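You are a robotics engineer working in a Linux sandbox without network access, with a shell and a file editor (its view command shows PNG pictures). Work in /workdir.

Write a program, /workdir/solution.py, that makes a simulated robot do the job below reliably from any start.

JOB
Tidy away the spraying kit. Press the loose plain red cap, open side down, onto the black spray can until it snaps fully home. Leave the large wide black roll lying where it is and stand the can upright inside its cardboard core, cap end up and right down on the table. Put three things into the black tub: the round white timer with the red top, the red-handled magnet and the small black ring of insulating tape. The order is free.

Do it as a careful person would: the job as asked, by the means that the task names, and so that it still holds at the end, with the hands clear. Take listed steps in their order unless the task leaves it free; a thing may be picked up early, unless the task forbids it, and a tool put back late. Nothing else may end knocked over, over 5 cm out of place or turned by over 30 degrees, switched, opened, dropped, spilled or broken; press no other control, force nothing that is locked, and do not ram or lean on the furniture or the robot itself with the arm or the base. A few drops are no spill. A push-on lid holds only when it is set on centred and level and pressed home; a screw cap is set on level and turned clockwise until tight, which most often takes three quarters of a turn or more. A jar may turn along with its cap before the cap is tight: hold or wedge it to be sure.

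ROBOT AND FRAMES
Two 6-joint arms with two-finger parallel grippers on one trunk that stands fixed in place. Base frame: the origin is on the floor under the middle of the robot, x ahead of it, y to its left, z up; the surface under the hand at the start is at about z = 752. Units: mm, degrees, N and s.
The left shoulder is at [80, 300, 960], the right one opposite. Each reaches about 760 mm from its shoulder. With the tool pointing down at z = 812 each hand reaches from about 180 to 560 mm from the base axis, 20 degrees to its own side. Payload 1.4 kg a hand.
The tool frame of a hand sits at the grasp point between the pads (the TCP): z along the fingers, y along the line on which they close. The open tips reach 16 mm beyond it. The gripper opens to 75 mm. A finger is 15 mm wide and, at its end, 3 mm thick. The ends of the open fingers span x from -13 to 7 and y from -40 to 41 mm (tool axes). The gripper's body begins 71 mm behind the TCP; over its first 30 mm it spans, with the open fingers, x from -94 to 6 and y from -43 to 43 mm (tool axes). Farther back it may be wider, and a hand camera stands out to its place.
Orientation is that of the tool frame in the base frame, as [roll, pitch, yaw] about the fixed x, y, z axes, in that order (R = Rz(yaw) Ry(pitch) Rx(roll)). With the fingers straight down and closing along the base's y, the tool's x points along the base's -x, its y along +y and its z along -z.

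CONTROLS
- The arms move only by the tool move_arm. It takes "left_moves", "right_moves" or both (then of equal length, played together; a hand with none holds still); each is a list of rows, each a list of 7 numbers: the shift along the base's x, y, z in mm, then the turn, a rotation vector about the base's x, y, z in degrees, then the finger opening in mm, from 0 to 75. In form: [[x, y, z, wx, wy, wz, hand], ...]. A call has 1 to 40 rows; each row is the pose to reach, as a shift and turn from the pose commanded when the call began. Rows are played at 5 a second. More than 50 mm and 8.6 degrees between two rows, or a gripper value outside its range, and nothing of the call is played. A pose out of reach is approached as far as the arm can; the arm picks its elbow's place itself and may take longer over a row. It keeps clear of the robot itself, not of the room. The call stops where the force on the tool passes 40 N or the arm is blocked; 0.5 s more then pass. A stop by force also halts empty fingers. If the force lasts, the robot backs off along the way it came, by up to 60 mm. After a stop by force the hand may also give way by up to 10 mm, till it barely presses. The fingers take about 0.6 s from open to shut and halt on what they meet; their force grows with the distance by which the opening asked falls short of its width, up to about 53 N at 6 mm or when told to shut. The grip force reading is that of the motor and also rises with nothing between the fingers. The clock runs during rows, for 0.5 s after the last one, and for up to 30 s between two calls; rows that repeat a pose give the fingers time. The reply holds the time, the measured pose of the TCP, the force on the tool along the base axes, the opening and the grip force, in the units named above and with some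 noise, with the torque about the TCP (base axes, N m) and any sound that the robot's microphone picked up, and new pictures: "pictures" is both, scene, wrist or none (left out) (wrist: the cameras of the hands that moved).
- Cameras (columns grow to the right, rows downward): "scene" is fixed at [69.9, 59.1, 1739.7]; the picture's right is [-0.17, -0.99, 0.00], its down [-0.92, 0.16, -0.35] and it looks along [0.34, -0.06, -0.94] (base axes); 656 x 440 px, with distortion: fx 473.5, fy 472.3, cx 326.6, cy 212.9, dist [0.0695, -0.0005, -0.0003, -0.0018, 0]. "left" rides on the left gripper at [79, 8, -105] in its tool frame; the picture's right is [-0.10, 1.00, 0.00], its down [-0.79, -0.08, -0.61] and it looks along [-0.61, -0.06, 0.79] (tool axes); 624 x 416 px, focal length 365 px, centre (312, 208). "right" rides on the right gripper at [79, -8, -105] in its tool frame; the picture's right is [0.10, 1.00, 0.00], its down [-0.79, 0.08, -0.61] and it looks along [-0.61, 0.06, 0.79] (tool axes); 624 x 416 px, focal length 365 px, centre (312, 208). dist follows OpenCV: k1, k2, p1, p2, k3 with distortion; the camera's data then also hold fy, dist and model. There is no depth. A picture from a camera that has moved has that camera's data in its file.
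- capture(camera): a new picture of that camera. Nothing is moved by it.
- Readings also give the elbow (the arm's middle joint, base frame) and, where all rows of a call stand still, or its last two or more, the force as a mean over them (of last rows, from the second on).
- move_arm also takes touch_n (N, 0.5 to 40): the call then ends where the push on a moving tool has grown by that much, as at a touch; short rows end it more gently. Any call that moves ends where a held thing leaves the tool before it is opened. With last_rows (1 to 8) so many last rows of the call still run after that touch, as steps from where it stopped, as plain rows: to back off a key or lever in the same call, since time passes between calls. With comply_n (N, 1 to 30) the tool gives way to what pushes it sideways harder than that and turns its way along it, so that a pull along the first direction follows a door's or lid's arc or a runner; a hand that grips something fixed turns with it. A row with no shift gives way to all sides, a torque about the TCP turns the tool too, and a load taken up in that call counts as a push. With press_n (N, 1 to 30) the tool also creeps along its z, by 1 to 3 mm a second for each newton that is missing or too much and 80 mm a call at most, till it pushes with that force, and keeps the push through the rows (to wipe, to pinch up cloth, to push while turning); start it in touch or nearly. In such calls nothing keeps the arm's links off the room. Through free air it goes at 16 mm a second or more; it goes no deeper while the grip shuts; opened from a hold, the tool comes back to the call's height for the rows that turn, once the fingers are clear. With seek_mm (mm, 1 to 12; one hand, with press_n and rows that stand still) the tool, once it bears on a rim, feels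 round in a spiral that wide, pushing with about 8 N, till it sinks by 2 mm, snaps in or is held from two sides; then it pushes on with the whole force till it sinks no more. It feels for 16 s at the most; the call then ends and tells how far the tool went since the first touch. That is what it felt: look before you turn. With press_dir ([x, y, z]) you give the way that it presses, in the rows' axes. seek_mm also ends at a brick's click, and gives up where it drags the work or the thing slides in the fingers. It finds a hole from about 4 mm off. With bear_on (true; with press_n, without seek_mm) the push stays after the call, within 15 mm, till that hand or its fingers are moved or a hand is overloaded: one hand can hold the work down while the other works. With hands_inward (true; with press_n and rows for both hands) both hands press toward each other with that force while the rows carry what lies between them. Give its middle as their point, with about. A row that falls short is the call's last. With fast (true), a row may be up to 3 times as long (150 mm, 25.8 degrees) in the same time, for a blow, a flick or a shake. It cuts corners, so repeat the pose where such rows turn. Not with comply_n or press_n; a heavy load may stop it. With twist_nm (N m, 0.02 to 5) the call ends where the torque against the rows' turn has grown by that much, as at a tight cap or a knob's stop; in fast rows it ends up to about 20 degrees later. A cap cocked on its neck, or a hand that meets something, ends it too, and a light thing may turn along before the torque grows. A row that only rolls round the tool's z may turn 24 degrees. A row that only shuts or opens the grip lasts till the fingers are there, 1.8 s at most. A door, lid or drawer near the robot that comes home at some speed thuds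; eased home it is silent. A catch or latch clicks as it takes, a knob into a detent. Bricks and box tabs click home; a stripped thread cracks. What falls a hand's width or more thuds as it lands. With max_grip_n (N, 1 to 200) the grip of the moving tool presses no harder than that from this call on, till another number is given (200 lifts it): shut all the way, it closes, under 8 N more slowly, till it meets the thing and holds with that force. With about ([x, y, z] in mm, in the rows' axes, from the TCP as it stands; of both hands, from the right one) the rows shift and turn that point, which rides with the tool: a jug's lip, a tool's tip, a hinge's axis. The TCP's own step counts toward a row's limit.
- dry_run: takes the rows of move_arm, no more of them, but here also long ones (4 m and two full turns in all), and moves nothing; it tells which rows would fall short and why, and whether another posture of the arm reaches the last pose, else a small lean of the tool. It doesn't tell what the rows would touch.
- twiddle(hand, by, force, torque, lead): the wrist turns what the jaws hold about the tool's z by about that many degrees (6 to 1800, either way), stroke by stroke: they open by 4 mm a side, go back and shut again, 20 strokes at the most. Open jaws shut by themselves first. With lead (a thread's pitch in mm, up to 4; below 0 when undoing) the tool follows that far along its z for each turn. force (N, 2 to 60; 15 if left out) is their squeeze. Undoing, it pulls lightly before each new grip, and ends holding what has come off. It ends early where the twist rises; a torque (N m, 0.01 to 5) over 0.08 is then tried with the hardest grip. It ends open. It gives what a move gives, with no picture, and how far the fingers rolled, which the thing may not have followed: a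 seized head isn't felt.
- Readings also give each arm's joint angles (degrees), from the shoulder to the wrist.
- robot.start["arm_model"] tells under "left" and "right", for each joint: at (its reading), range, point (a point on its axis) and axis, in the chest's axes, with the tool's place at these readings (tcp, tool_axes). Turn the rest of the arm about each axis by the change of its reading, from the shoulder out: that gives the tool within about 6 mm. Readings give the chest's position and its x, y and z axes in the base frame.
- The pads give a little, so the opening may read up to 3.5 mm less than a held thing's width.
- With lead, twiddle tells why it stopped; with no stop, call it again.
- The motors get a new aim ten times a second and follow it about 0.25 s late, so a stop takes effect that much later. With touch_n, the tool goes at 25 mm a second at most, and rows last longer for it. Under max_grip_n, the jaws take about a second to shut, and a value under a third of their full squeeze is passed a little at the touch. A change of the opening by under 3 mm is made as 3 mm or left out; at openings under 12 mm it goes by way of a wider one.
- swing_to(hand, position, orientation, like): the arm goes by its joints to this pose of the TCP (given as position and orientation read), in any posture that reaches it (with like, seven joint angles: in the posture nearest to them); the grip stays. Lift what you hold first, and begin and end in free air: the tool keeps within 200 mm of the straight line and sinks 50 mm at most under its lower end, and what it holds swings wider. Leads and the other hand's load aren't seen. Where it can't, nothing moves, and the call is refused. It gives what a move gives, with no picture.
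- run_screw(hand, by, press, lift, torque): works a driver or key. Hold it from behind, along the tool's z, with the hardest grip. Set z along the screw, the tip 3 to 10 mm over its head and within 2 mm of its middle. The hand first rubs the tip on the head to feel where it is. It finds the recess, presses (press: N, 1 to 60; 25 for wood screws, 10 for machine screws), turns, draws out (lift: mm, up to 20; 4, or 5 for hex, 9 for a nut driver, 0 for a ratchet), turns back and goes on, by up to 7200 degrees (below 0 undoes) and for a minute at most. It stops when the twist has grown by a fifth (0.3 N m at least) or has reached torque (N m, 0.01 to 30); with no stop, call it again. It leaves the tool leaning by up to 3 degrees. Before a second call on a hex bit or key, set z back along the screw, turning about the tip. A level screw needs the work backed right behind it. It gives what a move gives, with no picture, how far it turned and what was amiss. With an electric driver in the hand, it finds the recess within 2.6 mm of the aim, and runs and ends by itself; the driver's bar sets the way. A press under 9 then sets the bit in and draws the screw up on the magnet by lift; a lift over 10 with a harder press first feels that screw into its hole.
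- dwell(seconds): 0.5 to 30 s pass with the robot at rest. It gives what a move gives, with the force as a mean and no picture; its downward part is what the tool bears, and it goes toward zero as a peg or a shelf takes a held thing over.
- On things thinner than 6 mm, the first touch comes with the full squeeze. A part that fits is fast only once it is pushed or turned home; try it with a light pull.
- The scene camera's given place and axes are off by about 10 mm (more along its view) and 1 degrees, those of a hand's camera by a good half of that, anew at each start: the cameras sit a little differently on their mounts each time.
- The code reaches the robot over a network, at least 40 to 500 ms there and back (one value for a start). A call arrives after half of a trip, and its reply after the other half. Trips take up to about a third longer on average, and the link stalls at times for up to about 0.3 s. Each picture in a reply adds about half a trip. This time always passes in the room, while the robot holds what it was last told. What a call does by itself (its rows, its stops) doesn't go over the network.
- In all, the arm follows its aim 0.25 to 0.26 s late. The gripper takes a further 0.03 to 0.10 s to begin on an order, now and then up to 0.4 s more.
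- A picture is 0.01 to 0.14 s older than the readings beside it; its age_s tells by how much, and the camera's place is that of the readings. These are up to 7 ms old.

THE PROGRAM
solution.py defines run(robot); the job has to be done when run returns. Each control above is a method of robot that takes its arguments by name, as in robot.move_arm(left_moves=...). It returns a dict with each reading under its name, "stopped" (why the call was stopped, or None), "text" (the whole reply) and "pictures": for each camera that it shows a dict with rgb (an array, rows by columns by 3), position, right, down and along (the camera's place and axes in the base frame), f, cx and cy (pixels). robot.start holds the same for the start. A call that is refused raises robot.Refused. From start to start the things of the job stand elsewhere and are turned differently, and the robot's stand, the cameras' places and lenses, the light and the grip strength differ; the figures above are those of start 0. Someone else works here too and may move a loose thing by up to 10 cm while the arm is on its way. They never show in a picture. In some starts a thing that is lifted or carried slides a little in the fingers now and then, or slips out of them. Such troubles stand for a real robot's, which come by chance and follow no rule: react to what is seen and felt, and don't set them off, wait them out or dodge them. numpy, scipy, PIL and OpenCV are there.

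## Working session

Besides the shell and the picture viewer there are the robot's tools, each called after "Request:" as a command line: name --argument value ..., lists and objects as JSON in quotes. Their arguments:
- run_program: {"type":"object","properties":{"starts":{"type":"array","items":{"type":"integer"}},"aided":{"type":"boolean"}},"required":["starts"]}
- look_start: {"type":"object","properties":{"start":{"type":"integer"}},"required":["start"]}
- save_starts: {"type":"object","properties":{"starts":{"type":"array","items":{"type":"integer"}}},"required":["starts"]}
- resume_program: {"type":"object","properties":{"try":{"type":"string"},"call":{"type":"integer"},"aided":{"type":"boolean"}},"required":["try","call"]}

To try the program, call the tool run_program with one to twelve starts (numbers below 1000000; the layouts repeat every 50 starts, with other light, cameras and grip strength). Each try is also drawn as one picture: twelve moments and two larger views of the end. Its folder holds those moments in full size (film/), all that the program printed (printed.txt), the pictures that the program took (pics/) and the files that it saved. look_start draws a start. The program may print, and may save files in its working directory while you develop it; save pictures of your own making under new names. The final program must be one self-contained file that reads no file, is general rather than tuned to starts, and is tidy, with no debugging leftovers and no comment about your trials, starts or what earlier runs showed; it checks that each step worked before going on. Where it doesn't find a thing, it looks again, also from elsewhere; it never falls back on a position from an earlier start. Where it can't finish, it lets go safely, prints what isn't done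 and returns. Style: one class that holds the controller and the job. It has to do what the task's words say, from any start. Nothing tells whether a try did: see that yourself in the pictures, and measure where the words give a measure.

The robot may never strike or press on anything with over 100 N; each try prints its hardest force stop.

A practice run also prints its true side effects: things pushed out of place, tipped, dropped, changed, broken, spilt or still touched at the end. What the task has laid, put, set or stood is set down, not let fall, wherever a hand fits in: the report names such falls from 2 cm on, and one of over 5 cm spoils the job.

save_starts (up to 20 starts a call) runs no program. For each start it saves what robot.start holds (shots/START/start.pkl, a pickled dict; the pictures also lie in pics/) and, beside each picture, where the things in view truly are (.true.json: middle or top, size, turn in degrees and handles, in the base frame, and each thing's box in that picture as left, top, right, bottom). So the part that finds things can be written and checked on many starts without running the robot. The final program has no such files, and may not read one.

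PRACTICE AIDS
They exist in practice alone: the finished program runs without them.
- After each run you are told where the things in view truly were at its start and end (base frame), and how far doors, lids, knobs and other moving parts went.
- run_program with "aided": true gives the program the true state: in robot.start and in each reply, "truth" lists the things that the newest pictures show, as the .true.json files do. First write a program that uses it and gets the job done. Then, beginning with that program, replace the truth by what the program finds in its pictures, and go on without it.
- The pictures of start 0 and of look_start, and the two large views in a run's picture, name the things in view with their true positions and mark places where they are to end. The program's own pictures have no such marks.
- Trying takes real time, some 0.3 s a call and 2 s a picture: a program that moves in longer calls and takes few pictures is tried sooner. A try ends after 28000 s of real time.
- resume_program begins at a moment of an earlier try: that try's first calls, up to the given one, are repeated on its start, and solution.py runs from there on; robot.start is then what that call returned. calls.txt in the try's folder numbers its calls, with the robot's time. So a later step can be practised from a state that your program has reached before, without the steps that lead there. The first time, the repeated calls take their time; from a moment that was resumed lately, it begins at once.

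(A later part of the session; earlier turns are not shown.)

```bash
cd /workdir && cat src/p1.py
```

```text
"""Tidy away the spraying kit.

The things are found by fitting their outlines to the pictures. The same fits tell how far the
cameras and hands are from where the robot reads them. Each move is planned against a model of the
hands and the things, and is checked in a new picture afterwards.

Units are mm, degrees and N. A pose is a 4 x 4 matrix, and a thing's origin is the middle of its foot.
"""

import contextlib
import itertools
import math
from collections import Counter
from types import SimpleNamespace as Record

import cv2
import numpy as np

TABLE = 750.0
SIDE = {"left": 1, "right": -1}


# ---------------------------------------------------------------------------------------- poses

def pose(position=(0, 0, 0), turn=(0, 0, 0)):
    """The pose with this position and rotation vector."""
    result = np.eye(4)
    result[:3, :3] = cv2.Rodrigues(np.radians(np.asarray(turn, float)))[0]
    result[:3, 3] = position
    return result


def nudge(six):
    return pose(six[:3], six[3:])


def parts(frame):
    """Position and rotation vector of a pose: the reverse of nudge."""
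    return np.concatenate([frame[:3, 3], np.degrees(cv2.Rodrigues(frame[:3, :3])[0][:, 0])])


def inverse(frame):
    result = np.eye(4)
    result[:3, :3] = frame[:3, :3].T
    result[:3, 3] = -frame[:3, 3] @ frame[:3, :3]
    return result


def carry(frame, points):
    return points @ frame[:3, :3].T + frame[:3, 3]


def shifted(frame, shift):
    result = frame.copy()
    result[:3, 3] += shift
    return result


def raised(frame, height):
    return shifted(frame, (0, 0, height))


def yawed(position, yaw):
    return pose(position, (0, 0, yaw))


def yaw_of(frame):
    """The heading of a pose, read from its y axis."""
    return math.degrees(math.atan2(-frame[0, 1], frame[1, 1]))


def leaning(position, heading, tilt):
    """A tool pose whose fingers close level and lean from straight down toward the heading."""
    return yawed(position, heading) @ pose(turn=(0, 180 - tilt, 0))


def apart(one, other):
    return float(np.linalg.norm(one[:3, 3] - other[:3, 3]))


def adjoint(frame):
    """Turns a nudge in the axes of frame into the same nudge in its parent's axes."""
    rotation = frame[:3, :3]
    lever = np.cross(frame[:3, 3], rotation.T).T * math.pi / 180
    return np.block([[rotation, lever], [np.zeros((3, 3)), rotation]])


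def tidy_pose(position, axes):
    """The pose nearest to three rounded axes."""
    left, _, right = np.linalg.svd(np.array(axes, float).T)
    result = pose(position)
    result[:3, :3] = left @ right
    return result


# ----------------------------------------------------------------------------------------- arms

LINKS = np.array([(60, 0, 960), (20, 0, 0), (0, 0, 264), (-60, 0, 245), (0, 0, 74), (0, 0, 0)], float)
REST = np.array([0, 0, 0, 0, 90, 0])
TOOL = np.array([43.9, 0, 166.4])
JOINT_LOW = np.array([-148, -88, 14, -88, 2, -118])
JOINT_HIGH = np.array([173, 118, 175, 88, 178, 118])
JOINT_STIFFNESS = np.array([80, 80, 80, 10, 10, 10]) * 1000  # N mm per radian
UNREAD_GIVE = 0.05  # The links bend by this share of what the joints give.

# What lies between an arm's readings and the truth: joint offsets, sag of joints 2 to 5 for each
# 100 mm of overhang, a nudge of the arm's foot and a shift of the tool.
ARM_MEAN = np.array([0, 0, 0, 0, 0, 0, 0.05, 0, 0.3, 0.3, 0, 0, 0, 0, -0.8, 0, 0, 0, 0])
ARM_SPREAD = np.array([0.8, 0.6, 0.6, 3, 3, 3, 0.15, 0.15, 0.3, 0.3, 10, 10, 10, 0.3, 0.4, 0.1, 1.5, 1.5, 1.5])
START_DRIFT = 3  # In the start pose, they leave the tool about this near to where it is read.


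def joint_axes(hand):
    side = SIDE[hand]
    return np.array([(0, 0, -side), (0, 1, 0), (0, 1, 0), (0, 1, 0), (-side, 0, 0), (0, 0, -side)], float)


def arm_foot(hand):
    return np.array([60, 300.0 * SIDE[hand], 960])


def stand_gap(points):
    """How far points are from the plate that the arms stand on, and from the arms' feet."""
    x, y, z = points[:, 0], np.abs(points[:, 1]), points[:, 2]
    beyond = np.maximum([(x - 162, y - 434, z - 862), (np.hypot(x - 60, y - 300) - 68, 0 * y, z - 1010)], 0)
    return np.linalg.norm(beyond, axis=1).min(0)


def behind_stand(points, eye):
    """Which points the stand's plate hides from an eye above it."""
    shares = (np.arange(792, 860, 16)[:, None] - points[:, 2]) / np.maximum(eye[2] - points[:, 2], 1)
    gaps = stand_gap((points + shares[..., None] * (eye - points)).reshape(-1, 3)).reshape(shares.shape)
    return ((0 < shares) & (shares < 1) & (gaps < 2)).any(0)


def bearing(hand, point):
    """The heading from an arm's foot to a point."""
    x, y = point[:2] - arm_foot(hand)[:2]
    return math.degrees(math.atan2(y, x))


def span_to(placed):
    """How far a pose is from the nearer arm's foot."""
    return min(math.dist(placed[:2, 3], arm_foot(hand)[:2]) for hand in SIDE)


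def joint_frames(hand, joints):
    """The frames of the six joints and, last, that of the tool."""
    frames = [pose((0, 300 * SIDE[hand], 0))]
    for link, axis, angle in zip(LINKS, joint_axes(hand), joints - REST):
        frames.append(frames[-1] @ pose(link, axis * angle))
    return frames[1:] + [frames[-1] @ pose(TOOL)]


def solve_joints(hand, tool):
    """The joint angles for a tool pose, elbow up. Out of reach, the elbow gets a value below its range."""
    side = SIDE[hand]
    x, y, z = tool[:3, 3] - tool[:3, :3] @ TOOL - arm_foot(hand)
    swing = math.atan2(y, x)
    cos, sin = math.cos(swing), math.sin(swing)
    ahead, across, up = np.array([(cos, sin, 0), (-sin, cos, 0), (0, 0, 1)]) @ tool[:3, :3]
    pitch = math.atan2(ahead[2], up[2]) % math.tau
    sway, roll = math.asin(max(-1, min(1, -across[2]))), math.atan2(across[0], across[1])
    out, height = math.hypot(x, y) - 20 - 74 * math.sin(pitch), z - 74 * math.cos(pitch)
    upper, fore = 264, math.hypot(60, 245)
    cosine = (out ** 2 + height ** 2 - upper ** 2 - fore ** 2) / (2 * upper * fore)
    bend = math.acos(max(-1, cosine)) if cosine <= 1 else 1 - cosine
    shoulder = math.atan2(out, height) - math.atan2(fore * math.sin(bend), upper + fore * math.cos(bend))
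    elbow = bend + math.atan2(60, 245)
    return np.degrees([-side * swing, shoulder, elbow, pitch - shoulder - elbow,
                       math.pi / 2 - side * sway, -side * roll])


def joint_room(joints):
    """How far the joints are from the ends of their ranges. For the elbow, the reach that is left counts."""
    rooms = np.minimum(joints - JOINT_LOW, JOINT_HIGH - joints)
    bend = joints[2] - JOINT_LOW[2]
    rooms[2] = min(rooms[2], bend * abs(bend) / 51 - 7)
    return float(rooms.min())


def tamed(joints):
    """The nearest posture within the joints' ranges in which the elbow can't snap through."""
    lack = max(0, 29 - joints[2])
    return np.clip(joints + lack * np.array([0, -0.49, 1, -0.51, 0, 0]), JOINT_LOW + 1, JOINT_HIGH - 1)


def overhangs(joints):
    """How far the arm's weight hangs out from joints 2 to 5, in units of 100 mm."""
    _, shoulder, elbow, wrist, sway, _ = np.radians(joints)
    pitch = shoulder + elbow + wrist
    hand_out = (74 + 70 * math.sin(sway)) * math.sin(pitch)
    fore_out = hand_out + 245 * math.sin(shoulder + elbow) - 60 * math.cos(shoulder + elbow)
    return np.array([fore_out + 264 * math.sin(shoulder), fore_out, hand_out, -70 * math.cos(sway) * math.cos(pitch)]) / 100


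def joint_errors(joints, errors):
    """Offset and sag of each joint in this posture."""
    return errors[:6] + np.concatenate([[0], errors[6:10] * overhangs(joints), [0]])


def joint_stick(joints):
    """How far friction holds each joint back from its aim."""
    return np.array([0.22, *np.maximum(0.15 * overhangs(joints)[:2], 0.3), 0.27, 0.25, 0.25])


def joint_give(hand, joints):
    """How far each joint's aim has to be ahead for the tool to bear one newton."""
    *frames, tool = joint_frames(hand, joints)
    levers = [np.cross(frame[:3, :3] @ axis, (tool - frame)[:3, 3])[2] for frame, axis in zip(frames, joint_axes(hand))]
    return np.degrees(levers / JOINT_STIFFNESS)


def foot_error(hand, errors):
    return pose(arm_foot(hand)) @ nudge(errors[10:16]) @ pose(-arm_foot(hand))


def true_tool(hand, joints, errors):
    """Where the tool is when the joints read these angles."""
    tool = joint_frames(hand, joints + joint_errors(joints, errors))[-1]
    return foot_error(hand, errors) @ tool @ pose(errors[16:])


def tool_drift(hand, joints):
    """How far each of an arm's errors shifts the tool in this posture."""
    exact = joint_frames(hand, joints)[-1]
    return np.column_stack([(true_tool(hand, joints, step) - exact)[:3, 3] * 50 for step in np.eye(len(ARM_MEAN)) / 50])


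def read_joints(hand, tool, errors):
    """What the joints read when the tool is at this pose."""
    joints = solve_joints(hand, inverse(foot_error(hand, errors)) @ tool @ pose(-errors[16:]))
    return joints - joint_errors(joints - errors[:6], errors)


# --------------------------------------------------------------------------------------- shapes

# An edge is known by what lies on its inner side. A faint one helps a fit, but need not show.
RED, DARK, LIGHT, WHITE, ANY, FAINT, NONE = range(7)


def make_shape(profile, core=(0, 0), gap=3.0):
    """A profile of (radius, height, outline up to the next point, ring edge) swept round a rectangle."""
    table = np.array(profile, float)
    corners = table[:, :2]
    radius, height = corners.max(0)
    solid = np.zeros((680, 240), np.uint8)
    closed = corners if corners[-1, 1] == 0 else np.vstack([corners, (0, 0)])
    cv2.fillPoly(solid, [np.round((closed + (0, 60)) * 2).astype(np.int32)], 1)
    shadow = np.maximum.accumulate(solid[::-1])[::-1]

    def distances(mask):
        outside, inside = (cv2.distanceTransform(m, cv2.DIST_L2, cv2.DIST_MASK_PRECISE) for m in (1 - mask, mask))
        return (outside - inside) / 2

    count = 4 * max(4, round(math.pi * radius / 2 / gap))
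    angles = (np.arange(count) + 0.5) * math.tau / count
    normals = np.column_stack([np.cos(angles), np.sin(angles)])
    centres = np.sign(normals) * core
    for axis, sign in itertools.product((0, 1), (-1, 1)):
        normal, along = np.eye(2)[axis] * sign, np.eye(2)[1 - axis]
        steps = np.linspace(-1, 1, int(2 * core[1 - axis] / gap))[:, None]
        centres = np.vstack([centres, (normal + steps * along) * core])
        normals = np.vstack([normals, normal + 0 * steps])
    shape = Record(corners=corners, outlines=table[:, 2].astype(int), rings=table[:, 3].astype(int),
                   core=np.array(core, float), gap=gap, radius=radius, height=height, arc=count,
                   centres=centres, normals=normals, solid=distances(solid), shadow=distances(shadow),
                   reach=radius + math.hypot(*core))
    levels = np.linspace(0, height, int(height / 16) + 2)
    widths = [(solid[int(2 * level) + 120 - (level > 0)].nonzero()[0].max()) / 2 for level in levels]
    shape.skin = np.vstack([ring_points(shape, width, level)[::3] for width, level in zip(widths, levels)])
    return shape


def ring_points(shape, radius, height):
    return np.column_stack([shape.centres + shape.normals * radius, np.full(len(shape.normals), height)])


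def distance(shape, field, points):
    """Signed distance from points, in the shape's axes, to its solid or to its shadow from above."""
    x = np.maximum(np.abs(points[..., 0]) - shape.core[0], 0)
    y = np.maximum(np.abs(points[..., 1]) - shape.core[1], 0)
    column = np.minimum(2 * np.sqrt(x * x + y * y), field.shape[1] - 1)
    row = np.clip(2 * points[..., 2] + 120, 0, field.shape[0] - 1)
    return field[row.astype(int), column.astype(int)]


def hides(shape, points, eye):
    """Which points the shape hides from the eye."""
    rays = eye - points
    lengths = np.linalg.norm(rays, axis=1, keepdims=True)
    rays = rays / lengths
    span = math.hypot(shape.height / 2, shape.reach)
    nearest = (((0, 0, shape.height / 2) - points) * rays).sum(1, keepdims=True)
    first, last = np.maximum(nearest - span, 0.8), np.minimum(nearest + span, lengths)
    steps = first + np.maximum(last - first, 0) * np.linspace(0, 1, 70) ** 1.5
    return (distance(shape, shape.solid, points[:, None] + rays[:, None] * steps[..., None]) < -1.1).any(1)


def make_edges(groups):
    """Joins groups of (points, tangents, inward directions, kind)."""
    groups = [(p, np.broadcast_to(t, p.shape), np.broadcast_to(i, p.shape), np.full(len(p), k))
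              for p, t, i, k in groups if k != NONE]
    return Record(**dict(zip(("points", "tangents", "inward", "kinds"), map(np.concatenate, zip(*groups)))))


def some_edges(edges, chosen):
    return Record(**{key: values[chosen] for key, values in vars(edges).items()})


def shape_edges(shape, eye):
    """The outline and the ring edges that a shape shows to an eye."""
    spans = np.diff(shape.corners, axis=0)
    lengths = np.linalg.norm(spans, axis=1)
    slopes = spans / lengths[:, None]
    eye_out = ((eye[:2] - shape.centres) * shape.normals).sum(1)
    facing = [rise * (eye_out - r) - run * (eye[2] - z) for (r, z), (run, rise) in zip(shape.corners, slopes)]
    nowhere = np.zeros(len(eye_out), bool)
    fronts = [nowhere] + [f > 0 for f in facing] + [nowhere]
    normals = np.column_stack([shape.normals, 0 * eye_out])
    tangents, up = np.cross((0, 0, 1), normals), np.array([0, 0, 1])
    groups = []
    for i, (r, z) in enumerate(shape.corners):
        if r == 0:
            continue
        thinned = np.arange(len(normals)) % (1 if shape.core.any() else max(1, int(0.7 * shape.radius / r))) == 0
        before, after, onward = fronts[i], fronts[i + 1], slopes[i % len(slopes)]
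        for chosen, kind, (run, rise) in ((before & ~after, shape.outlines[i - 1], -slopes[i - 1]),
                                          (after & ~before, shape.outlines[i], onward),
                                          (before & after, shape.rings[i], onward)):
            chosen = chosen & thinned
            groups.append((ring_points(shape, r, z)[chosen], tangents[chosen], normals[chosen] * run + up * rise, kind))
    for i, (run, rise) in enumerate(slopes):
        count = int(lengths[i] / shape.gap + 0.5)
        here, beside = facing[i][:shape.arc], np.roll(facing[i][:shape.arc], -1)
        for j in np.nonzero((here * beside < 0) & (rise > 0.05))[0]:
            share = here[j] / (here[j] - beside[j])
            normal = normals[j] * (1 - share) + normals[(j + 1) % shape.arc] * share
            normal /= np.linalg.norm(normal)
            r, z = (shape.corners[i] + spans[i] * (np.arange(count)[:, None] + 0.5) / max(count, 1)).T
            points = np.append(shape.centres[j], 0) + np.outer(r, normal) + np.outer(z, up)
            groups.append((points, normal * run + up * rise, up * run - normal * rise, shape.outlines[i]))
    edges = make_edges(groups)
    # Seen at a glancing angle, a red top mirrors the room and its far edge is lost.
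    mirrored = (edges.kinds == RED) & (edges.points[:, 2] > shape.height - 5) & (edges.points[:, :2] @ eye[:2] < 0)
< truncated lines 346-371 >
...LIGHT),
                        (18.5, 19, NONE, NONE), (18.5, 0, NONE, NONE)]),
    "timer": make_shape([(31, 0, NONE, NONE), (31, 34, NONE, NONE), (30.5, 50.1, RED, RED), (27.8, 56.9, RED, NONE),
                         (19.9, 60.9, RED, NONE), (0, 62, RED, NONE)]),
    "magnet": make_shape([(20.6, 0, FAINT, NONE), (20.9, 9.5, FAINT, NONE), (6.7, 12.5, RED, RED), (6.5, 22.4, RED, NONE),
                          (11.4, 37, RED, NONE), (12.4, 62, RED, NONE), (8, 71, RED, NONE), (0, 71, RED, NONE)], gap=2),
    "tub": make_shape([(8.8, 0, DARK, NONE), (20.7, 79.3, DARK, NONE), (22.1, 80.1, DARK, NONE), (21.7, 85, DARK, NONE),
                       (17.5, 85, NONE, NONE), (6, TUB_FLOOR, NONE, NONE), (0, TUB_FLOOR, NONE, NONE)],
                      core=(67, 39.5), gap=5),
}


# ---------------------------------------------------------------------------------------- hands

def box(xs, ys, zs):
    return list(itertools.product(xs, ys, zs))


def hand_pieces(hand, opening):
    """Convex pieces of the fingers and the gripper's body, in the tool's axes."""
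    pieces = []
    for side in (-1, 1):
        finger = [[(6, 37.5, 16), (6, 40.5, 16), (-7, 37.5, 17), (6, 44.5, -9), (6, 37.5, -9), (-29, 38.3, -9)],
                  [(6, 44.5, -9), (6, 61, -49), (-29, 38.3, -9), (6, 38, -9)] + box((6, -82), (41, 61), (-68,))]
        if side < 0:
            finger += [box((6, -60), (0, 61), (-62.4, -70)), box((6, -60), (0, 32), (-62.4, -78))]
        pieces += [(np.array(piece) + (0, (opening - 75) / 2, 0)) * (1, side, 1) for piece in finger]
    pieces.append(np.array(box((-1, -90), (-43, 43), (-69, -90))))
    return [piece * (1, -SIDE[hand], 1) for piece in pieces]


def finger_edges(hand):
    """The edges that the open fingers show to their own camera."""
    lines = [((-1, 1), (6, 40.95, 12), (6, 44.3, -7), (0, -1, 0)),
             ((-1, 1), (6, 46.75, -15), (6, 58.85, -44), (0, -1, 0)),
             ((-1, 1), (-8.4, 37.2, 13), (-45.9, 39.4, -28), (0, 1, 0)),
             ((-1, 1), (6, 38.2, 16), (6, 38.7, 16), (0, 0, -1)),
             ((-1,), (6, 60.8, -55), (6, 60.8, -65), (0, -1, 0)),
             ((1,), (2.5, 60.8, -61.8), (-24, 60.8, -61.8), (0, -1, 0)),
             ((-1,), (6, 25, -62.45), (6, 8, -62.45), (0, 0, -1)),
             ((1,), (-1.45, 2, -69), (-1.45, 16, -69), (0, 0, -1))]
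    groups = []
    for sides, first, last, inward in lines:
        for side in sides:
            mirror = np.array([1, -side * SIDE[hand], 1])
            points = np.linspace(first, last, max(2, int(math.dist(first, last) / 2.5))) * mirror
            groups.append((points, (points[-1] - points[0]) / math.dist(first, last), inward * mirror, DARK))
    return make_edges(groups)


def camera_mount(hand):
    """The hand camera's pose in the tool's axes, as drawn."""
    side = SIDE[hand]
    axes = [(-0.098 * side, 0.995, 0), (-0.787, -0.077 * side, -0.612), (-0.609, -0.06 * side, 0.791)]
    return tidy_pose((79, 8 * side, -105), axes)


def hand_balls(hand, opening, mount):
    """Balls (x, y, z, radius) that cover the hand, its camera and its wrist, in the tool's axes."""
    balls = []
    for z in (15, 11, 6, 0, -7, -15, -24, -34, -44, -54, -62):
        far = np.interp(z, (-54, -43, -28, 13, 16), (-91, -62, -46, -8.4, -5))
        outer = np.interp(z, (-49, -9, 16), (61, 44.5, 40.5))
        for x in np.linspace(6, far, 2 + int((6 - far) / 9)):
            thick = outer if z < -50 else np.interp(x, (far, 6), (max(40.5, outer - 10), outer))
            for y in [thick] + [37.5] * (z > -20 or x in (6, far)):
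                balls += [(x, side * (y + (opening - 75) / 2), z, 0) for side in (-1, 1)]
    balls += [(*point, 9) for point in box(np.linspace(-3, -85, 7), np.linspace(-34, 34, 6), (-72,))]
    balls += [(-44, 0, z, 30) for z in range(-100, -200, -15)] + [(-105, 0, -170, 45)]
    eye = carry(mount, np.array([0, 0, -12.0]))
    balls += [(*point, 6) for point in np.linspace((-15, 0, eye[2] - 5), eye - (0, 0, 5), 14)] + [(*eye, 18)]
    return np.array(balls)


# ------------------------------------------------------------------------------------- pictures

CLOTH_TINT = np.array([1.04, 0.99, 0.97], np.float32)


def make_picture(shot, shrink=1):
    """A camera's reply, freed of its brightness and colour cast and made ready for fitting."""
    rgb = cv2.resize(np.asarray(shot["rgb"], np.float32), None, fx=1 / shrink, fy=1 / shrink, interpolation=cv2.INTER_AREA)
    white = np.percentile(rgb.mean(2), 90)
    bright = rgb[rgb.mean(2) > 0.7 * white]
    rgb = rgb / (white * np.median(bright / bright.mean(1, keepdims=True), axis=0) / CLOTH_TINT)
    grey, redness = rgb.mean(2), rgb[..., 0] - rgb[..., 1:].max(2)
    red = (redness > 0.07) & (redness > 0.22 * rgb[..., 0])
    tan = grey + 2 * (rgb[..., :2].min(2) - rgb[..., 2])
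    nearby = cv2.dilate(cv2.blur(grey, (5, 5)), np.ones((35, 35)))  # Under a bright light, black has a sheen.
    dark = (grey < np.maximum(0.5, 0.62 * nearby)) & (np.ptp(rgb, axis=2) < 0.06 + 0.25 * grey)
    return Record(placed=tidy_pose(shot["position"], [shot["right"], shot["down"], shot["along"]]),
                  focal=np.array([shot["f"], shot.get("fy", shot["f"])]) / shrink, bend=shot.get("dist"),
                  centre=np.array([shot["cx"], shot["cy"]]) / shrink - 0.5, rgb=rgb, on_hand=False,
                  free=np.ones(grey.shape, bool), jaws=Record(mask=np.zeros(grey.shape, bool), mount=pose(), opening=0),
                  layers=[(redness, red), (-grey, dark), (tan, None), (grey, grey > 0.65)] + [(grey, None)] * 2, slopes={})


def project(picture, points):
    """Pixels of points that are given in the camera's axes."""
    depth = np.maximum(points[..., 2], 1)
    x, y = np.clip(points[..., 0] / depth, -5, 5), np.clip(points[..., 1] / depth, -5, 5)
    if picture.bend is not None:
        k1, k2, p1, p2, k3 = picture.bend
        r2 = np.minimum(x * x + y * y, 2)
        scale = 1 + r2 * (k1 + r2 * (k2 + r2 * k3))
        x, y = (x * scale + 2 * p1 * x * y + p2 * (r2 + 2 * x * x), y * scale + p1 * (r2 + 2 * y * y) + 2 * p2 * x * y)
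    return np.stack([x, y], -1) * picture.focal + picture.centre


def look_up(image, pixels):
    """An image's values at pixels; zero outside."""
    grid = pixels.reshape(-1, pixels.shape[-2], 2).astype(np.float32)
    return cv2.remap(image, grid, None, cv2.INTER_LINEAR).reshape(pixels.shape[:-1] + image.shape[2:])


def in_view(picture, pixels, also=False):
    return look_up((picture.free | also).astype(np.float32), pixels) > 0.99


def edges_in_view(picture, points, stark):
    """Which edge points, given in the camera's axes, show. Stark ones between the fingers show against them."""
    pixels, jaws = project(picture, points), picture.jaws
    between = stark & (np.abs(carry(jaws.mount, points)[:, 1]) < jaws.opening / 2 + 2)
    return (points[:, 2] > 30) & np.where(between, in_view(picture, pixels, jaws.mask), in_view(picture, pixels))


def cover(picture, points, grow):
    """The mask of the convex hull of points that are given in the camera's axes."""
    mask = np.zeros(picture.free.shape, np.uint8)
    hull = cv2.convexHull(np.round(project(picture, points)).astype(np.int32))
    cv2.fillConvexPoly(mask, hull, 1)
    cv2.polylines(mask, [hull], True, 1, max(1, int(2 * grow)))
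    return mask > 0


def edge_pixels(picture, edges, placed):
    """Pixels and outward normals of the edges of a thing that is placed so before the camera."""
    pixels, along, inner = (project(picture, carry(placed, edges.points + 0.1 * step))
                            for step in (0, edges.tangents, edges.inward))
    normals = (along - pixels)[:, ::-1] * (-1, 1)
    normals /= np.maximum(np.linalg.norm(normals, axis=1, keepdims=True), 1e-9)
    return pixels, normals * np.where(((inner - pixels) * normals).sum(1) > 0, -1, 1)[:, None]


def contrast(picture, pixels, normals, kinds, blur):
    """The slope of each edge's own colour across it and along it, at pixels of shape (..., edges, 2)."""
    height = picture.free.shape[0]
    if blur not in picture.slopes:
        stack = []
        for kind, (layer, coloured) in enumerate(picture.layers):
            smooth = cv2.GaussianBlur(layer, (0, 0), blur)
            weight = (picture.free | picture.jaws.mask & (kind == RED)).astype(np.float32)
            if coloured is not None:
                weight *= cv2.dilate(coloured.astype(np.uint8), np.ones((5 + 2 * int(blur),) * 2))
            weight[[0, -1]] = 0
            stack.append(np.dstack([cv2.Sobel(smooth, -1, *order, scale=-1 / 8) * weight for order in ((1, 0), (0, 1))]))
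        picture.slopes[blur] = np.vstack(stack)
    rows = np.clip(pixels[..., 1], 0, height - 1) + kinds * height
    slope = look_up(picture.slopes[blur], np.stack([pixels[..., 0], rows], -1))
    across = slope[..., 0] * normals[:, 0] + slope[..., 1] * normals[:, 1]
    along = np.abs(slope[..., 0] * normals[:, 1] - slope[..., 1] * normals[:, 0])
    return np.where(kinds >= ANY, np.abs(across), across), along


def evidence(picture, pixels, normals, kinds, blur, lenience=2.0):
    """From 0 to 1: how well the picture bears out these edges. With little lenience, every kind has to show."""
    across, along = contrast(picture, pixels, normals, kinds, blur)
    strength = np.maximum(across - 1.5 * along, 0) * math.hypot(blur, 1) * np.where(kinds == ANY, 0.6, 1)
    members = (kinds[:, None] == np.unique(kinds)).astype(np.float32)
    counts = members.sum(0)
    means = strength / (strength + 0.02) @ members / counts
    weights = np.minimum(counts, 12) * np.where(np.unique(kinds) == FAINT, 0.15, 1)
    return np.exp(np.log(means + lenience) @ weights / weights.sum()) - lenience


def edge_offsets(picture, pixels, normals, kinds, reach):
    """How far out the nearest fitting step in colour lies from each pixel, and a weight for it."""
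    steps = np.arange(-reach - 1, reach + 2)
    across, along = contrast(picture, pixels + normals * steps[:, None, None], normals, kinds, 0.7)
    middle = across[1:-1]
    peaks = (middle >= across[:-2]) & (middle >= across[2:]) & (middle > along[1:-1])
    best = (np.sqrt(np.abs(middle)) * peaks * np.exp(-0.6 * (steps[1:-1, None] / reach) ** 2)).argmax(0)
    each = np.arange(len(pixels))
    before, peak, after = (across[best + i, each] for i in range(3))
    fine = np.clip(0.5 * (before - after) / np.minimum(before - 2 * peak + after, -1e-9), -0.5, 0.5)
    return steps[best + 1] + fine, np.clip((peak - 0.008) / 0.03, 0, 1) * peaks[best, each]


def pixel_motion(picture, points, placed):
    """How the pixels of points move with a nudge of the thing."""
    pixels = project(picture, carry(placed, points))
    return np.stack([(project(picture, carry(placed @ nudge(step), points)) - pixels) * 100
                     for step in np.eye(6) / 100], -1)


def rough_search(picture, edges, placed, covariance):
    """The nudge that brings the edges onto the picture's, sought along the two least certain ways."""
    pixels, normals = edge_pixels(picture, edges, placed)
    motion, root = pixel_motion(picture, edges.points, placed), np.linalg.cholesky(covariance)
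    _, sizes, ways = np.linalg.svd((motion.mean(0) @ root))
    step = 1.5 if sizes[0] < 8 else 3
    ranges = [np.arange(-count, count + 1) * step / size for size in sizes for count in [int(3.3 * size / step)]]
    grid = np.stack(np.meshgrid(*ranges), -1).reshape(-1, 2)
    nudges = grid @ ways[:2] @ root.T
    moved = pixels + (nudges @ motion.reshape(-1, 6).T).reshape(len(nudges), -1, 2)
    scores = evidence(picture, moved, normals, edges.kinds, 1.2 if step < 2 else 2.4)
    return nudges[(scores - 0.008 * (grid ** 2).sum(1)).argmax()]


def fit_outline(picture, edges_at, expected, covariance):
    """Fits a thing's pose before the camera, from the expected one. None where too little of it is in view."""
    edges = edges_at(expected)
    if len(edges.points) < 12:
        return None
    change, prior = rough_search(picture, edges, expected, covariance), np.linalg.inv(covariance)
    for reach in (7, 5, 3, 2, 2):
        placed = expected @ nudge(change)
        edges = edges_at(placed) if reach > 2 else edges
        if len(edges.points) < 12:
            return None
        pixels, normals = edge_pixels(picture, edges, placed)
        offsets, weights = edge_offsets(picture, pixels, normals, edges.kinds, reach)
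        motion = (pixel_motion(picture, edges.points, placed) * normals[..., None]).sum(1)
        step = np.zeros(6)
        for _ in range(3):
            robust = weights / (1 + ((motion @ step - offsets) / (0.3 * reach)) ** 2) / (0.35 * reach) ** 2
            step = np.linalg.solve(motion.T @ (motion * robust[:, None]) + prior,
                                   motion.T @ (robust * offsets) - prior @ change)
        change = change + step
    # What all edges of one picture have in common is no better known for there being many of them.
    scale = picture.focal[0] / np.linalg.norm(placed[:3, 3])
    common = np.column_stack([motion * (0.4, 0.4, 0.4, 0.7, 0.7, 0.4), 0.8 * normals,
                              np.full(len(offsets), math.hypot(0.3, 0.3 * scale))])
    trust = robust * min(1, 40 / len(offsets)) / (1 + (0.4 * scale) ** 2)
    system = np.column_stack([common, motion, motion @ step - offsets]) * np.sqrt(trust)[:, None]
    reduced = np.linalg.qr(np.vstack([system, np.eye(9, 16)]), mode="r")[9:15, 9:]
    placed = expected @ nudge(change)
    outline = *edge_pixels(picture, edges, placed), edges.kinds
    return Record(placed=placed, rows=reduced[:, :6], misfit=reduced[:, 6],
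                  swell=float(robust @ (offsets - motion @ step) / (robust.sum() + 1e-6)),
                  score=float(evidence(picture, *outline, 1.2)), strict=float(evidence(picture, *outline, 1.2, 0.1)))


def sweep(picture, camera, shape, rests, places):
    """For each place on the table, how well the picture shows the shape there, and in which rest pose."""
    to_camera = inverse(camera)
    scores = np.zeros((len(rests), len(places)))
    tile = 0.15 * np.linalg.norm(places.mean(0) - camera[:3, 3])
    _, tiles = np.unique(np.floor(places[:, :2] / tile), axis=0, return_inverse=True)
    for number in range(tiles.max() + 1):
        chosen = np.nonzero(tiles.ravel() == number)[0]
        middle = places[chosen].mean(0)
        for i, rest in enumerate(rests):
            placed = to_camera @ shifted(rest, middle)
            edges = shape_edges(shape, inverse(placed)[:3, 3])
            strides = 1 + np.bincount(edges.kinds)[edges.kinds] // 36
            edges = some_edges(edges, np.arange(len(strides)) % strides == 0)
            points = carry(placed, edges.points) + ((places[chosen] - middle) @ camera[:3, :3])[:, None]
            normals = edge_pixels(picture, edges, placed)[1]
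            scores[i, chosen] = evidence(picture, project(picture, points), normals, edges.kinds, 1.2, 0.1)
    return scores.max(0), scores.argmax(0)
```

```bash
cd /workdir && sed -n 343,375p src/p1.py; echo ------; sed -n 1,330p src/p2.py
```

```text
    edges = make_edges(groups)
    # Seen at a glancing angle, a red top mirrors the room and its far edge is lost.
    mirrored = (edges.kinds == RED) & (edges.points[:, 2] > shape.height - 5) & (edges.points[:, :2] @ eye[:2] < 0)
    mirrored &= eye[2] - shape.height < 0.35 * math.hypot(*eye[:2])
    edges = some_edges(edges, ~mirrored & ~hides(shape, edges.points, eye))
    if shape.core.any() or WHITE in edges.kinds:
        # White tells only against the thing itself, and black only against something else.
        backed = hides(shape, edges.points, 4 * edges.points - 3 * eye)
        edges.kinds[(edges.kinds == WHITE) & ~backed] = ANY
        edges = some_edges(edges, (edges.kinds != DARK) | ~backed)
    return edges


CAP_SEAT = 147.0
TUB_FLOOR = 3.0
CAP_PROFILE = [(32.1, 0, RED, RED), (31.7, 46.8, RED, NONE), (30.6, 49.5, RED, NONE), (28.2, 51, RED, NONE),
               (0, 51, RED, NONE)]
CAN_TOP = [(32.2, 128, ANY, NONE), (32.2, 140.5, ANY, NONE), (31.3, 145.5, ANY, ANY), (24.9, 158.1, ANY, NONE),
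           (15.7, 164.4, NONE, NONE), (15.5, 167, NONE, NONE), (7.4, 167, WHITE, NONE), (7, 179, WHITE, WHITE),
           (0, 179, WHITE, NONE)]
SHAPES = {
    "cap": make_shape(CAP_PROFILE),
    # The can's sides help to find it, but the label on them would mislead a close fit.
    "whole can": make_shape([(31.8, 0, ANY, NONE)] + CAN_TOP),
    "can": make_shape([(31.8, 0, ANY, NONE), (32.2, 10, NONE, NONE)] + CAN_TOP),
    "capped can": make_shape([(31.8, 0, FAINT, NONE)] + [(r, CAP_SEAT + z, *kinds) for r, z, *kinds in CAP_PROFILE]),
    "roll": make_shape([(57.05, 0, DARK, NONE), (57.05, 48, DARK, NONE), (41.2, 48, NONE, LIGHT),
                        (38.1, 48, NONE, NONE), (38.1, 0, NONE, NONE)]),
    "tape": make_shape([(30.65, 0, DARK, NONE), (30.65, 19, DARK, NONE), (20.6, 19, NONE, LIGHT),
                        (18.5, 19, NONE, NONE), (18.5, 0, NONE, NONE)]),
    "timer": make_shape([(31, 0, NONE, NONE), (31, 34, NONE, NONE), (30.5, 50.1, RED, RED), (27.8, 56.9, RED, NONE),
                         (19.9, 60.9, RED, NONE), (0, 62, RED, NONE)]),
    "magnet": make_shape([(20.6, 0, FAINT, NONE), (20.9, 9.5, FAINT, NONE), (6.7, 12.5, RED, RED), (6.5, 22.4, RED, NONE),
------


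# --------------------------------------------------------------------------------------- grasps

LOOSE = ("magnet", "tape", "timer")
NAMES = ("tub", "roll", "cap", "timer", "tape", "can", "magnet")
HOSTS = {"cap": "can", "magnet": "tub", "tape": "tub", "timer": "tub", "tub": "tub", "can": "roll"}
SQUEEZE = {"cap": 8, "can": 30, "timer": 20, "magnet": 25, "tape": 15, "tub": 25}
WEIGHT = {"cap": 0.2, "can": 3.5, "timer": 1.1, "magnet": 1.4, "tape": 0.3, "tub": 0}
SURE = {"tub": 0.55, "roll": 0.49, "cap": 0.55, "timer": 0.55, "tape": 0.55, "can": 0.47, "magnet": 0.49}
SIDE_HOLDS = {"cap": (33, 64, 75), "can": (105, 65, 75), "timer": (30, 62, 75), "magnet": (42, 24, 48)}  # Height, width, opening.
AMPLE = 15
WRIST = pose(-TOOL)
TUB_HOME = 42
TUB_FAR = 610
FETCH_SPANS = ((600, 9), (588, 3), (570, 1), (550, 0))  # Each with its cost.
CLUTTER_TOP = TABLE + 55
MAP_CORNER, MAP_CELL, MAP_CELLS = np.array([-100.0, -900.0]), 5.0, (220, 360)


def grasps(name):
    """Ways to hold an upright thing: the tool's pose in its axes, the width held, the openings to take and leave it."""
    found = []
    for tilt in range(0, 85 if name == "can" else 75, 5):
        cos, sin = math.cos(math.radians(tilt)), math.sin(math.radians(tilt))
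        ahead, low = min(3, 4 + 6 * cos - 16 * sin), 5 + 16 * cos + 6 * sin
        below_top = min(52, (54 - (32 + ahead) * sin) / cos)
        ways = {"cap": [((ahead, 0, 33), 64, 75, 75, 0.25 * abs(tilt - 15))],
                "can": [((min(ahead, -1), 0, CAP_SEAT + 51 - below_top), 65, 75, 75, 0)],
                "timer": [((ahead, 0, 38), 62, 75, 71, 0), ((ahead, 0, 48), 62, 75, 71, 1)],
                "magnet": [((ahead, 0, 52), 24, 48, 36, 0), ((ahead, 0, 62), 24, 48, 36, 2)],
                "tape": [((max(-5, tilt / 6 - 11.5), side, low), 14, 38, 24, 0) for side in (-23.5, 23.5)]
                + [((ahead - 3, 0, low), 61, 75, 70, 0)]}[name]
        found += [Record(tool=leaning(place, 0, tilt), width=width, take=take, leave=leave, cost=cost + 0.06 * abs(tilt - 20),
                         lift=SHAPES["capped can" if name == "can" else name].height - place[2] + 38)
                  for place, width, take, leave, cost in ways]
    return sorted(found, key=lambda grasp: grasp.cost)


def side_grasps(name):
    """Ways to hold a thing that lies on its side, with the hand either way round."""
    height, width, opening = SIDE_HOLDS[name]
    found = []
    for tilt, roll, back in box((50, 55, 60, 75, 80, 90, 105), (0, 180), (0, 4)):
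        by_its_end = name == "can" and tilt < 75  # Or the cap would meet the palm.
        tool = leaning((0, 0, height + 41 * by_its_end), 0, tilt) @ pose((0, 0, -back), (0, 0, roll))
        found.append(Record(tool=tool, width=width, take=opening, leave=opening, lift=60, cost=back / 2 + 8 * by_its_end))
    return found


def side_rests(shape):
    """The poses of a round thing that lies on its side with its middle over the origin, and its x axis down."""
    rest = pose(turn=(0, 99 if shape is SHAPES["magnet"] else 90, 0)) @ pose((0, 0, -shape.height / 2))
    rest[2, 3] -= carry(rest, np.insert(shape.corners, 1, 0, axis=1))[:, 2].min()
    return [yawed((0, 0, 0), yaw) @ rest for yaw in range(0, 360, 15)]


def is_upright(placed):
    return placed[2, 2] > 0.7


def pinches():
    """Ways to hold the tub by its rim, with the fingers along the wall and sloping as it does."""
    tub, found = SHAPES["tub"], []
    for place, normal in zip(ring_points(tub, 19.6, tub.height - 5), tub.normals):
        corner = np.abs(normal).min() > 0.01
        for side, tilt in itertools.product((-1, 1), range(20, 75, 5)):
            tip_depth = 16 * math.cos(math.radians(tilt)) + 6 * math.sin(math.radians(tilt))
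            wall = yawed(place, math.degrees(math.atan2(normal[1], normal[0])) - 90 * side) @ pose(turn=(-8 * side, 0, 0))
            found.append(Record(tool=wall @ leaning((-4, 0, tip_depth - 10), 0, tilt), width=7, take=28, leave=28, lift=40,
                                cost=0.06 * tilt + 2 * corner))
    return found


def blend(first, last, share):
    """The pose that lies this share of the way from first to last."""
    result = first @ pose(turn=share * parts(inverse(first) @ last)[3:])
    result[:3, 3] = first[:3, 3] + share * (last[:3, 3] - first[:3, 3])
    return result


def step_count(first, last, shift, turn):
    return math.ceil(max(apart(first, last) / shift, np.linalg.norm(parts(inverse(first) @ last)[3:]) / turn, 1))


def amended(record, **changes):
    return Record(**{**vars(record), **changes})


def best_of(options):
    return max(filter(None, options), key=lambda option: option.score, default=None)


class Job:
    """The controller, what it knows of the table, and the steps of the job."""

    def __init__(self, robot):
        self.robot = robot
        self.readings = dict(robot.start)
        self.openings = {hand: 75.0 for hand in SIDE}
        self.leads = {hand: np.zeros(6) for hand in SIDE}
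        self.borne = {hand: 0.0 for hand in SIDE}
        self.mounts = {hand: camera_mount(hand) for hand in SIDE}
        self.finger_shots = {hand: [robot.start["pictures"][hand]] for hand in SIDE}
        self.mean, self.spread, self.values = np.zeros((3, 0))
        self.covariance = np.zeros((0, 0))
        self.errors = {hand: self.add_unknowns(ARM_MEAN, ARM_SPREAD) for hand in SIDE}
        self.errors["scene"] = self.add_unknowns(np.zeros(6), (8, 8, 15, 1, 1, 1))
        self.drifts = {hand: tool_drift(hand, self.joints(hand)) / START_DRIFT for hand in SIDE}
        self.home_ground = [place for hand in SIDE
                            for place in (robot.start[f"{hand}_position"][:2], arm_foot(hand)[:2] * (1, 1.5))]
        self.sightings, self.dead_ends, self.calibrated = [], [], set()
        self.things, self.stowed, self.lost, self.hunches, self.newest = {}, {}, {}, {}, {}
        self.load = self.active = self.working_on = self.tub_home = None
        self.first_look = self.open_table = None
        self.spare_spots = np.zeros((0, 3))
        self.relays, self.mishaps, self.alarms, self.searches = Counter(), Counter(), Counter(), Counter()
        self.capped = self.snapped = False
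        self.least_ease, self.least_gap = 5, 3
        self.estimate()

    # ------------------------------------------------------------------------------ estimating

    def add_unknowns(self, mean, spread):
        """Adds numbers to those that are estimated, and tells where they are kept."""
        first = len(self.mean)
        self.mean, self.values = np.append(self.mean, mean), np.append(self.values, mean)
        self.spread = np.append(self.spread, spread)
        known, self.covariance = self.covariance, np.diag(self.spread ** 2)
        self.covariance[:first, :first] = known
        return slice(first, len(self.mean))

    def note(self, name, placed, loose=5.0, sunk=0.5, shape=None):
        """Takes a thing to be at a new place, give or take loose mm along the table and sunk mm in height."""
        up = np.abs(placed[2, :3])
        spread = np.concatenate([loose + (sunk - loose) * up, 0.4 * sunk + loose * up * (name == "tub" or not is_upright(placed))])
        shape = shape or (self.things[name].shape if name in self.things else SHAPES[name])
        self.things[name] = Record(shape=shape, base=placed, at=self.add_unknowns(np.zeros(6), spread), sunk=sunk)

    def lose(self, name):
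        """Gives up a thing's place, and keeps in mind where it was last."""
        self.lost[name] = self.place_of(name)
        del self.things[name]

    def place_of(self, name):
        if self.load and self.load.name == name:
            return self.tool(self.load.hand) @ self.load.grip
        thing = self.things[name]
        return thing.base @ nudge(self.values[thing.at])

    def camera(self, view, errors=None):
        errors = self.values[self.errors[view.source]] if errors is None else errors
        if view.source == "scene":
            return view.given @ nudge(errors)
        return true_tool(view.source, view.joints, errors) @ self.mounts[view.source]

    def expect(self, view, thing):
        """A thing's pose before a camera, the unknowns that it depends on, and how it moves with them."""
        placed = inverse(self.camera(view)) @ thing.base @ nudge(self.values[thing.at])
        unknowns = np.r_[self.errors[view.source], thing.at]
        return placed, unknowns, np.hstack([-adjoint(inverse(placed)) @ view.motion, np.eye(6)])

    def estimate(self):
        """Brings all unknowns into line with all sightings; one that disagrees counts for less."""
        for _ in range(2):
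            information = np.diag(self.spread ** -2.0)
            pull = (self.mean - self.values) / self.spread ** 2
            for hand, rows in self.drifts.items():
                at = self.errors[hand]
                information[at, at] += rows.T @ rows
                pull[at] -= rows.T @ rows @ self.values[at]
            for view, thing, fit in self.sightings:
                placed, unknowns, motion = self.expect(view, thing)
                misfit = fit.rows @ parts(inverse(fit.placed) @ placed) + fit.misfit
                rows = fit.rows @ motion
                fit.weight = 1 / (1 + misfit @ misfit / 16) if hasattr(fit, "weight") else 1
                information[np.ix_(unknowns, unknowns)] += fit.weight * rows.T @ rows
                pull[unknowns] -= fit.weight * rows.T @ misfit
            self.covariance = np.linalg.inv(information)
            self.values = self.values + self.covariance @ pull

    # --------------------------------------------------------------------------------- looking

    def fit_mount(self, hand):
        """Finds how a hand's camera sits from the open fingers, dark in all of its pictures."""
        shots = self.finger_shots[hand]
        picture = make_picture({**shots[0], "rgb": np.max([shot["rgb"] for shot in shots], axis=0)})
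        edges = finger_edges(hand)

        def edges_at(placed):
            return some_edges(edges, in_view(picture, project(picture, carry(placed, edges.points))))

        covariance = np.diag([5, 5, 5, 0.5, 0.5, 0.5]) ** 2
        fits = [fit_outline(picture, edges_at, inverse(camera_mount(hand) @ pose((0, 0, depth))), covariance)
                for depth in range(-12, 13, 4)]
        self.mounts[hand] = inverse(best_of(fits).placed)

    def mask_hand(self, picture, hand):
        mount, opening = self.mounts[hand], self.readings[f"{hand}_opening"]
        pieces = hand_pieces(hand, opening)
        masks = np.array([cover(picture, carry(inverse(mount), piece), 5) for piece in pieces])
        body = masks[[piece[:, 2].max() < -60 for piece in pieces]].any(0)
        picture.on_hand, picture.free = True, ~masks.any(0)
        picture.jaws = Record(mask=~body, mount=mount, opening=opening)

    def mask_arms(self, picture, camera):
        cube = np.array(box((-42, 42), (-42, 42), (-42, 42)))
        for hand in SIDE:
            joints = self.joints(hand)
            frames = [inverse(camera) @ frame for frame in joint_frames(hand, joints)]
            for one, other in zip(frames[:4], frames[1:5]):
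                picture.free &= ~cover(picture, np.vstack([carry(one, cube), carry(other, cube)]), 3)
            tool = inverse(camera) @ self.tool(hand)
            if self.load and self.load.hand == hand:
                picture.free &= ~cover(picture, carry(tool @ self.load.grip, self.things[self.load.name].shape.skin), 4)
            for piece in (np.vstack(hand_pieces(hand, self.openings[hand]) + [box((-140, 0), (-35, 35), (-135, -205))]),
                          np.array(box((-20, 100), (-18, 18), (-105, -140)))):
                picture.free &= ~cover(picture, carry(tool, piece), 4)

    def take_view(self, source, shrink=1):
        """A new picture, without the robot's own parts, and the view that it was taken from."""
        shot = self.robot.capture(camera=source)["pictures"][source]
        picture = make_picture(shot, shrink)
        view = Record(source=source, given=picture.placed, joints=None if source == "scene" else self.joints(source))
        if source == "scene":
            self.mask_arms(picture, self.camera(view))
        else:
            if len(self.finger_shots[source]) < 4 and self.readings[f"{source}_opening"] > 74.6:
                self.finger_shots[source].append(shot)
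                self.fit_mount(source)
            self.mask_hand(picture, source)
        errors, back = self.values[self.errors[source]], inverse(self.camera(view))
        view.motion = np.column_stack([parts(back @ self.camera(view, errors + step)) * 50
                                       for step in np.eye(len(errors)) / 50])
        return picture, view

    def edge_finder(self, picture, camera, name, shape, places=None, oval=0):
        """A function that gives the edges of a thing that are in view, for any pose before the camera."""
        places = places or {other: self.place_of(other) for other in self.things}
        others = [(self.things[other].shape, inverse(place) @ camera) for other, place in places.items()
                  if other != name]

        def edges_at(placed):
            edges = shape_edges(shape, inverse(placed)[:3, 3])
            edges.points *= 1 + oval * (1 - edges.points[:, 2:] / shape.height) * (1, -1, 0)
            points = carry(placed, edges.points)
            shown = edges_in_view(picture, points, (edges.kinds == RED) & (name == "can"))
            if picture.on_hand:
                shown &= ~behind_stand(carry(camera, points), camera[:3, 3])
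            for other, to_other in others:
                if shown.any():
                    shown[shown] = ~hides(other, carry(to_other, points[shown]), to_other[:3, 3])
            edges_at.share = shown.mean()
            return some_edges(edges, shown)

        return edges_at

    def track(self, picture, view, name):
        """Looks for a thing where it should be: True if it is there, False if not, None if out of view."""
        thing = self.things[name]
        expected, unknowns, motion = self.expect(view, thing)
        covariance = motion @ self.covariance[np.ix_(unknowns, unknowns)] @ motion.T
        up = np.abs(thing.base[2, :3])
        slack = np.diag([*(3 - 2 * up), *(0.5 + 1.5 * up)])
        edges_at = self.edge_finder(picture, self.camera(view), name, thing.shape)
        edges_at(expected)
        share = edges_at.share
        vague = np.trace(covariance[:3, :3]) > 15 ** 2
        fit = share > (0.5 if vague else 0.2) and fit_outline(picture, edges_at, expected, covariance + slack ** 2)
        self.trace("track", view.source, name, share, fit, picture, edges_at, expected)
        if not fit or fit.score < (0.3 if name == "can" else 0.35) or vague and fit.strict < 0.4:
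            return False if share > 0.5 else None
        misfit = fit.rows @ parts(inverse(fit.placed) @ expected) + fit.misfit
        if misfit @ np.linalg.solve(fit.rows @ covariance @ fit.rows.T + np.eye(6), misfit) > 30:
            if share < 0.4:
                return None
            self.note(name, self.place_of(name), loose=8, sunk=thing.sunk)
        self.sightings.append((view, self.things[name], fit))
        self.estimate()
        return True

    def look(self, source):
        """Takes a picture and tells, for each thing, whether it shows where it should."""
        picture, view = self.take_view(source)
        held = self.load and self.load.name
        order = [name for name in ("roll", "cap", "timer", "tape", "tub", "magnet", "can") if name in self.things]
        seen = {held: self.check_load(picture)} if held and source == self.load.hand else {}
        for _ in range(2):
            seen.update({name: self.track(picture, view, name) for name in order if name != held and not seen.get(name)})
            if source in self.calibrated:
                break
        self.newest[source] = picture, view
        return seen

    def check_load(self, picture):
        """Measures how the held thing sits in the fingers: True if well, False if not, None if it is hidden."""
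        load, shape = self.load, self.things[self.load.name].shape
        to_camera, to_grip = inverse(self.mounts[load.hand]), adjoint(inverse(load.grip))
        # The cap's open end goes oval in a grip.
        oval = max(0, 65 - self.readings[f"{load.hand}_opening"]) / 86 if load.name == "cap" else 0
        edges_at = self.edge_finder(picture, self.tool(load.hand) @ self.mounts[load.hand], load.name, shape, oval=oval)
        edges_at(to_camera @ load.grip)
        if edges_at.share < 0.3:
            return None
        still, wide, swung = (to_grip @ np.diag(spread) ** 2 @ to_grip.T
                              for spread in ((2, 1, 2, 0.7, 1, 1), (6, 1, 6, 1, 8, 3), (1.5, 0.7, 1.5, 0.3, 4, 0.3)))
        others = [(load.grip, wide)]
        if load.name == "can":  # It hangs plumb unless it was knocked.
            still = np.diag((0.7, 0.7, 1.5, 0.15, 0.15, 0.5)) ** 2
            others = [(pose(turn=(0, lean, 0)) @ load.grip, swung) for lean in (-10, 10, -20, 20)]
        slides = [(load.grip @ pose((0, 0, -slide)), still + np.diag((2, 0, 25, 0, 0, 0))) for slide in (8, 20, 32)]
        best = None
        for grip, covariance in [(load.grip, still)] + slides + others:
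            fit = fit_outline(picture, edges_at, to_camera @ grip, covariance)
            best = fit if fit and (not best or fit.score > best.score + 0.1) else best
        self.trace("load", load.hand, load.name, edges_at.share, best, picture, edges_at, to_camera @ load.grip)
        if not best or best.score < 0.26:
            return False
        load.grip = inverse(to_camera) @ best.placed
        return load.name != "can" or bool((load.grasp.tool @ load.grip)[2, 2] > math.cos(math.radians(6)))

    def search(self, picture, view, name, shape, rests, near=None):
        """The best places on the table, or on the bare cloth near a pose, for a thing of this shape in a picture."""
        camera, step = self.camera(view), 9 if name == "tub" else 5
        places = np.array(box(np.arange(40, 900, step), np.arange(-850, 850, step), [TABLE]))
        places = places[np.min([np.linalg.norm(places - arm_foot(hand), axis=1) for hand in SIDE], axis=0) < 900]
        pixels = project(picture, carry(inverse(camera), places + (0, 0, shape.height / 2)))
        places = places[((pixels > 0) & (pixels < picture.free.shape[::-1])).all(1)]
        for other in set(self.things) - {name} - ({"tub", "roll"} if name not in ("tub", "roll") else set()):
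            places = places[np.linalg.norm(places - self.place_of(other)[:3, 3], axis=1) > 40]
```

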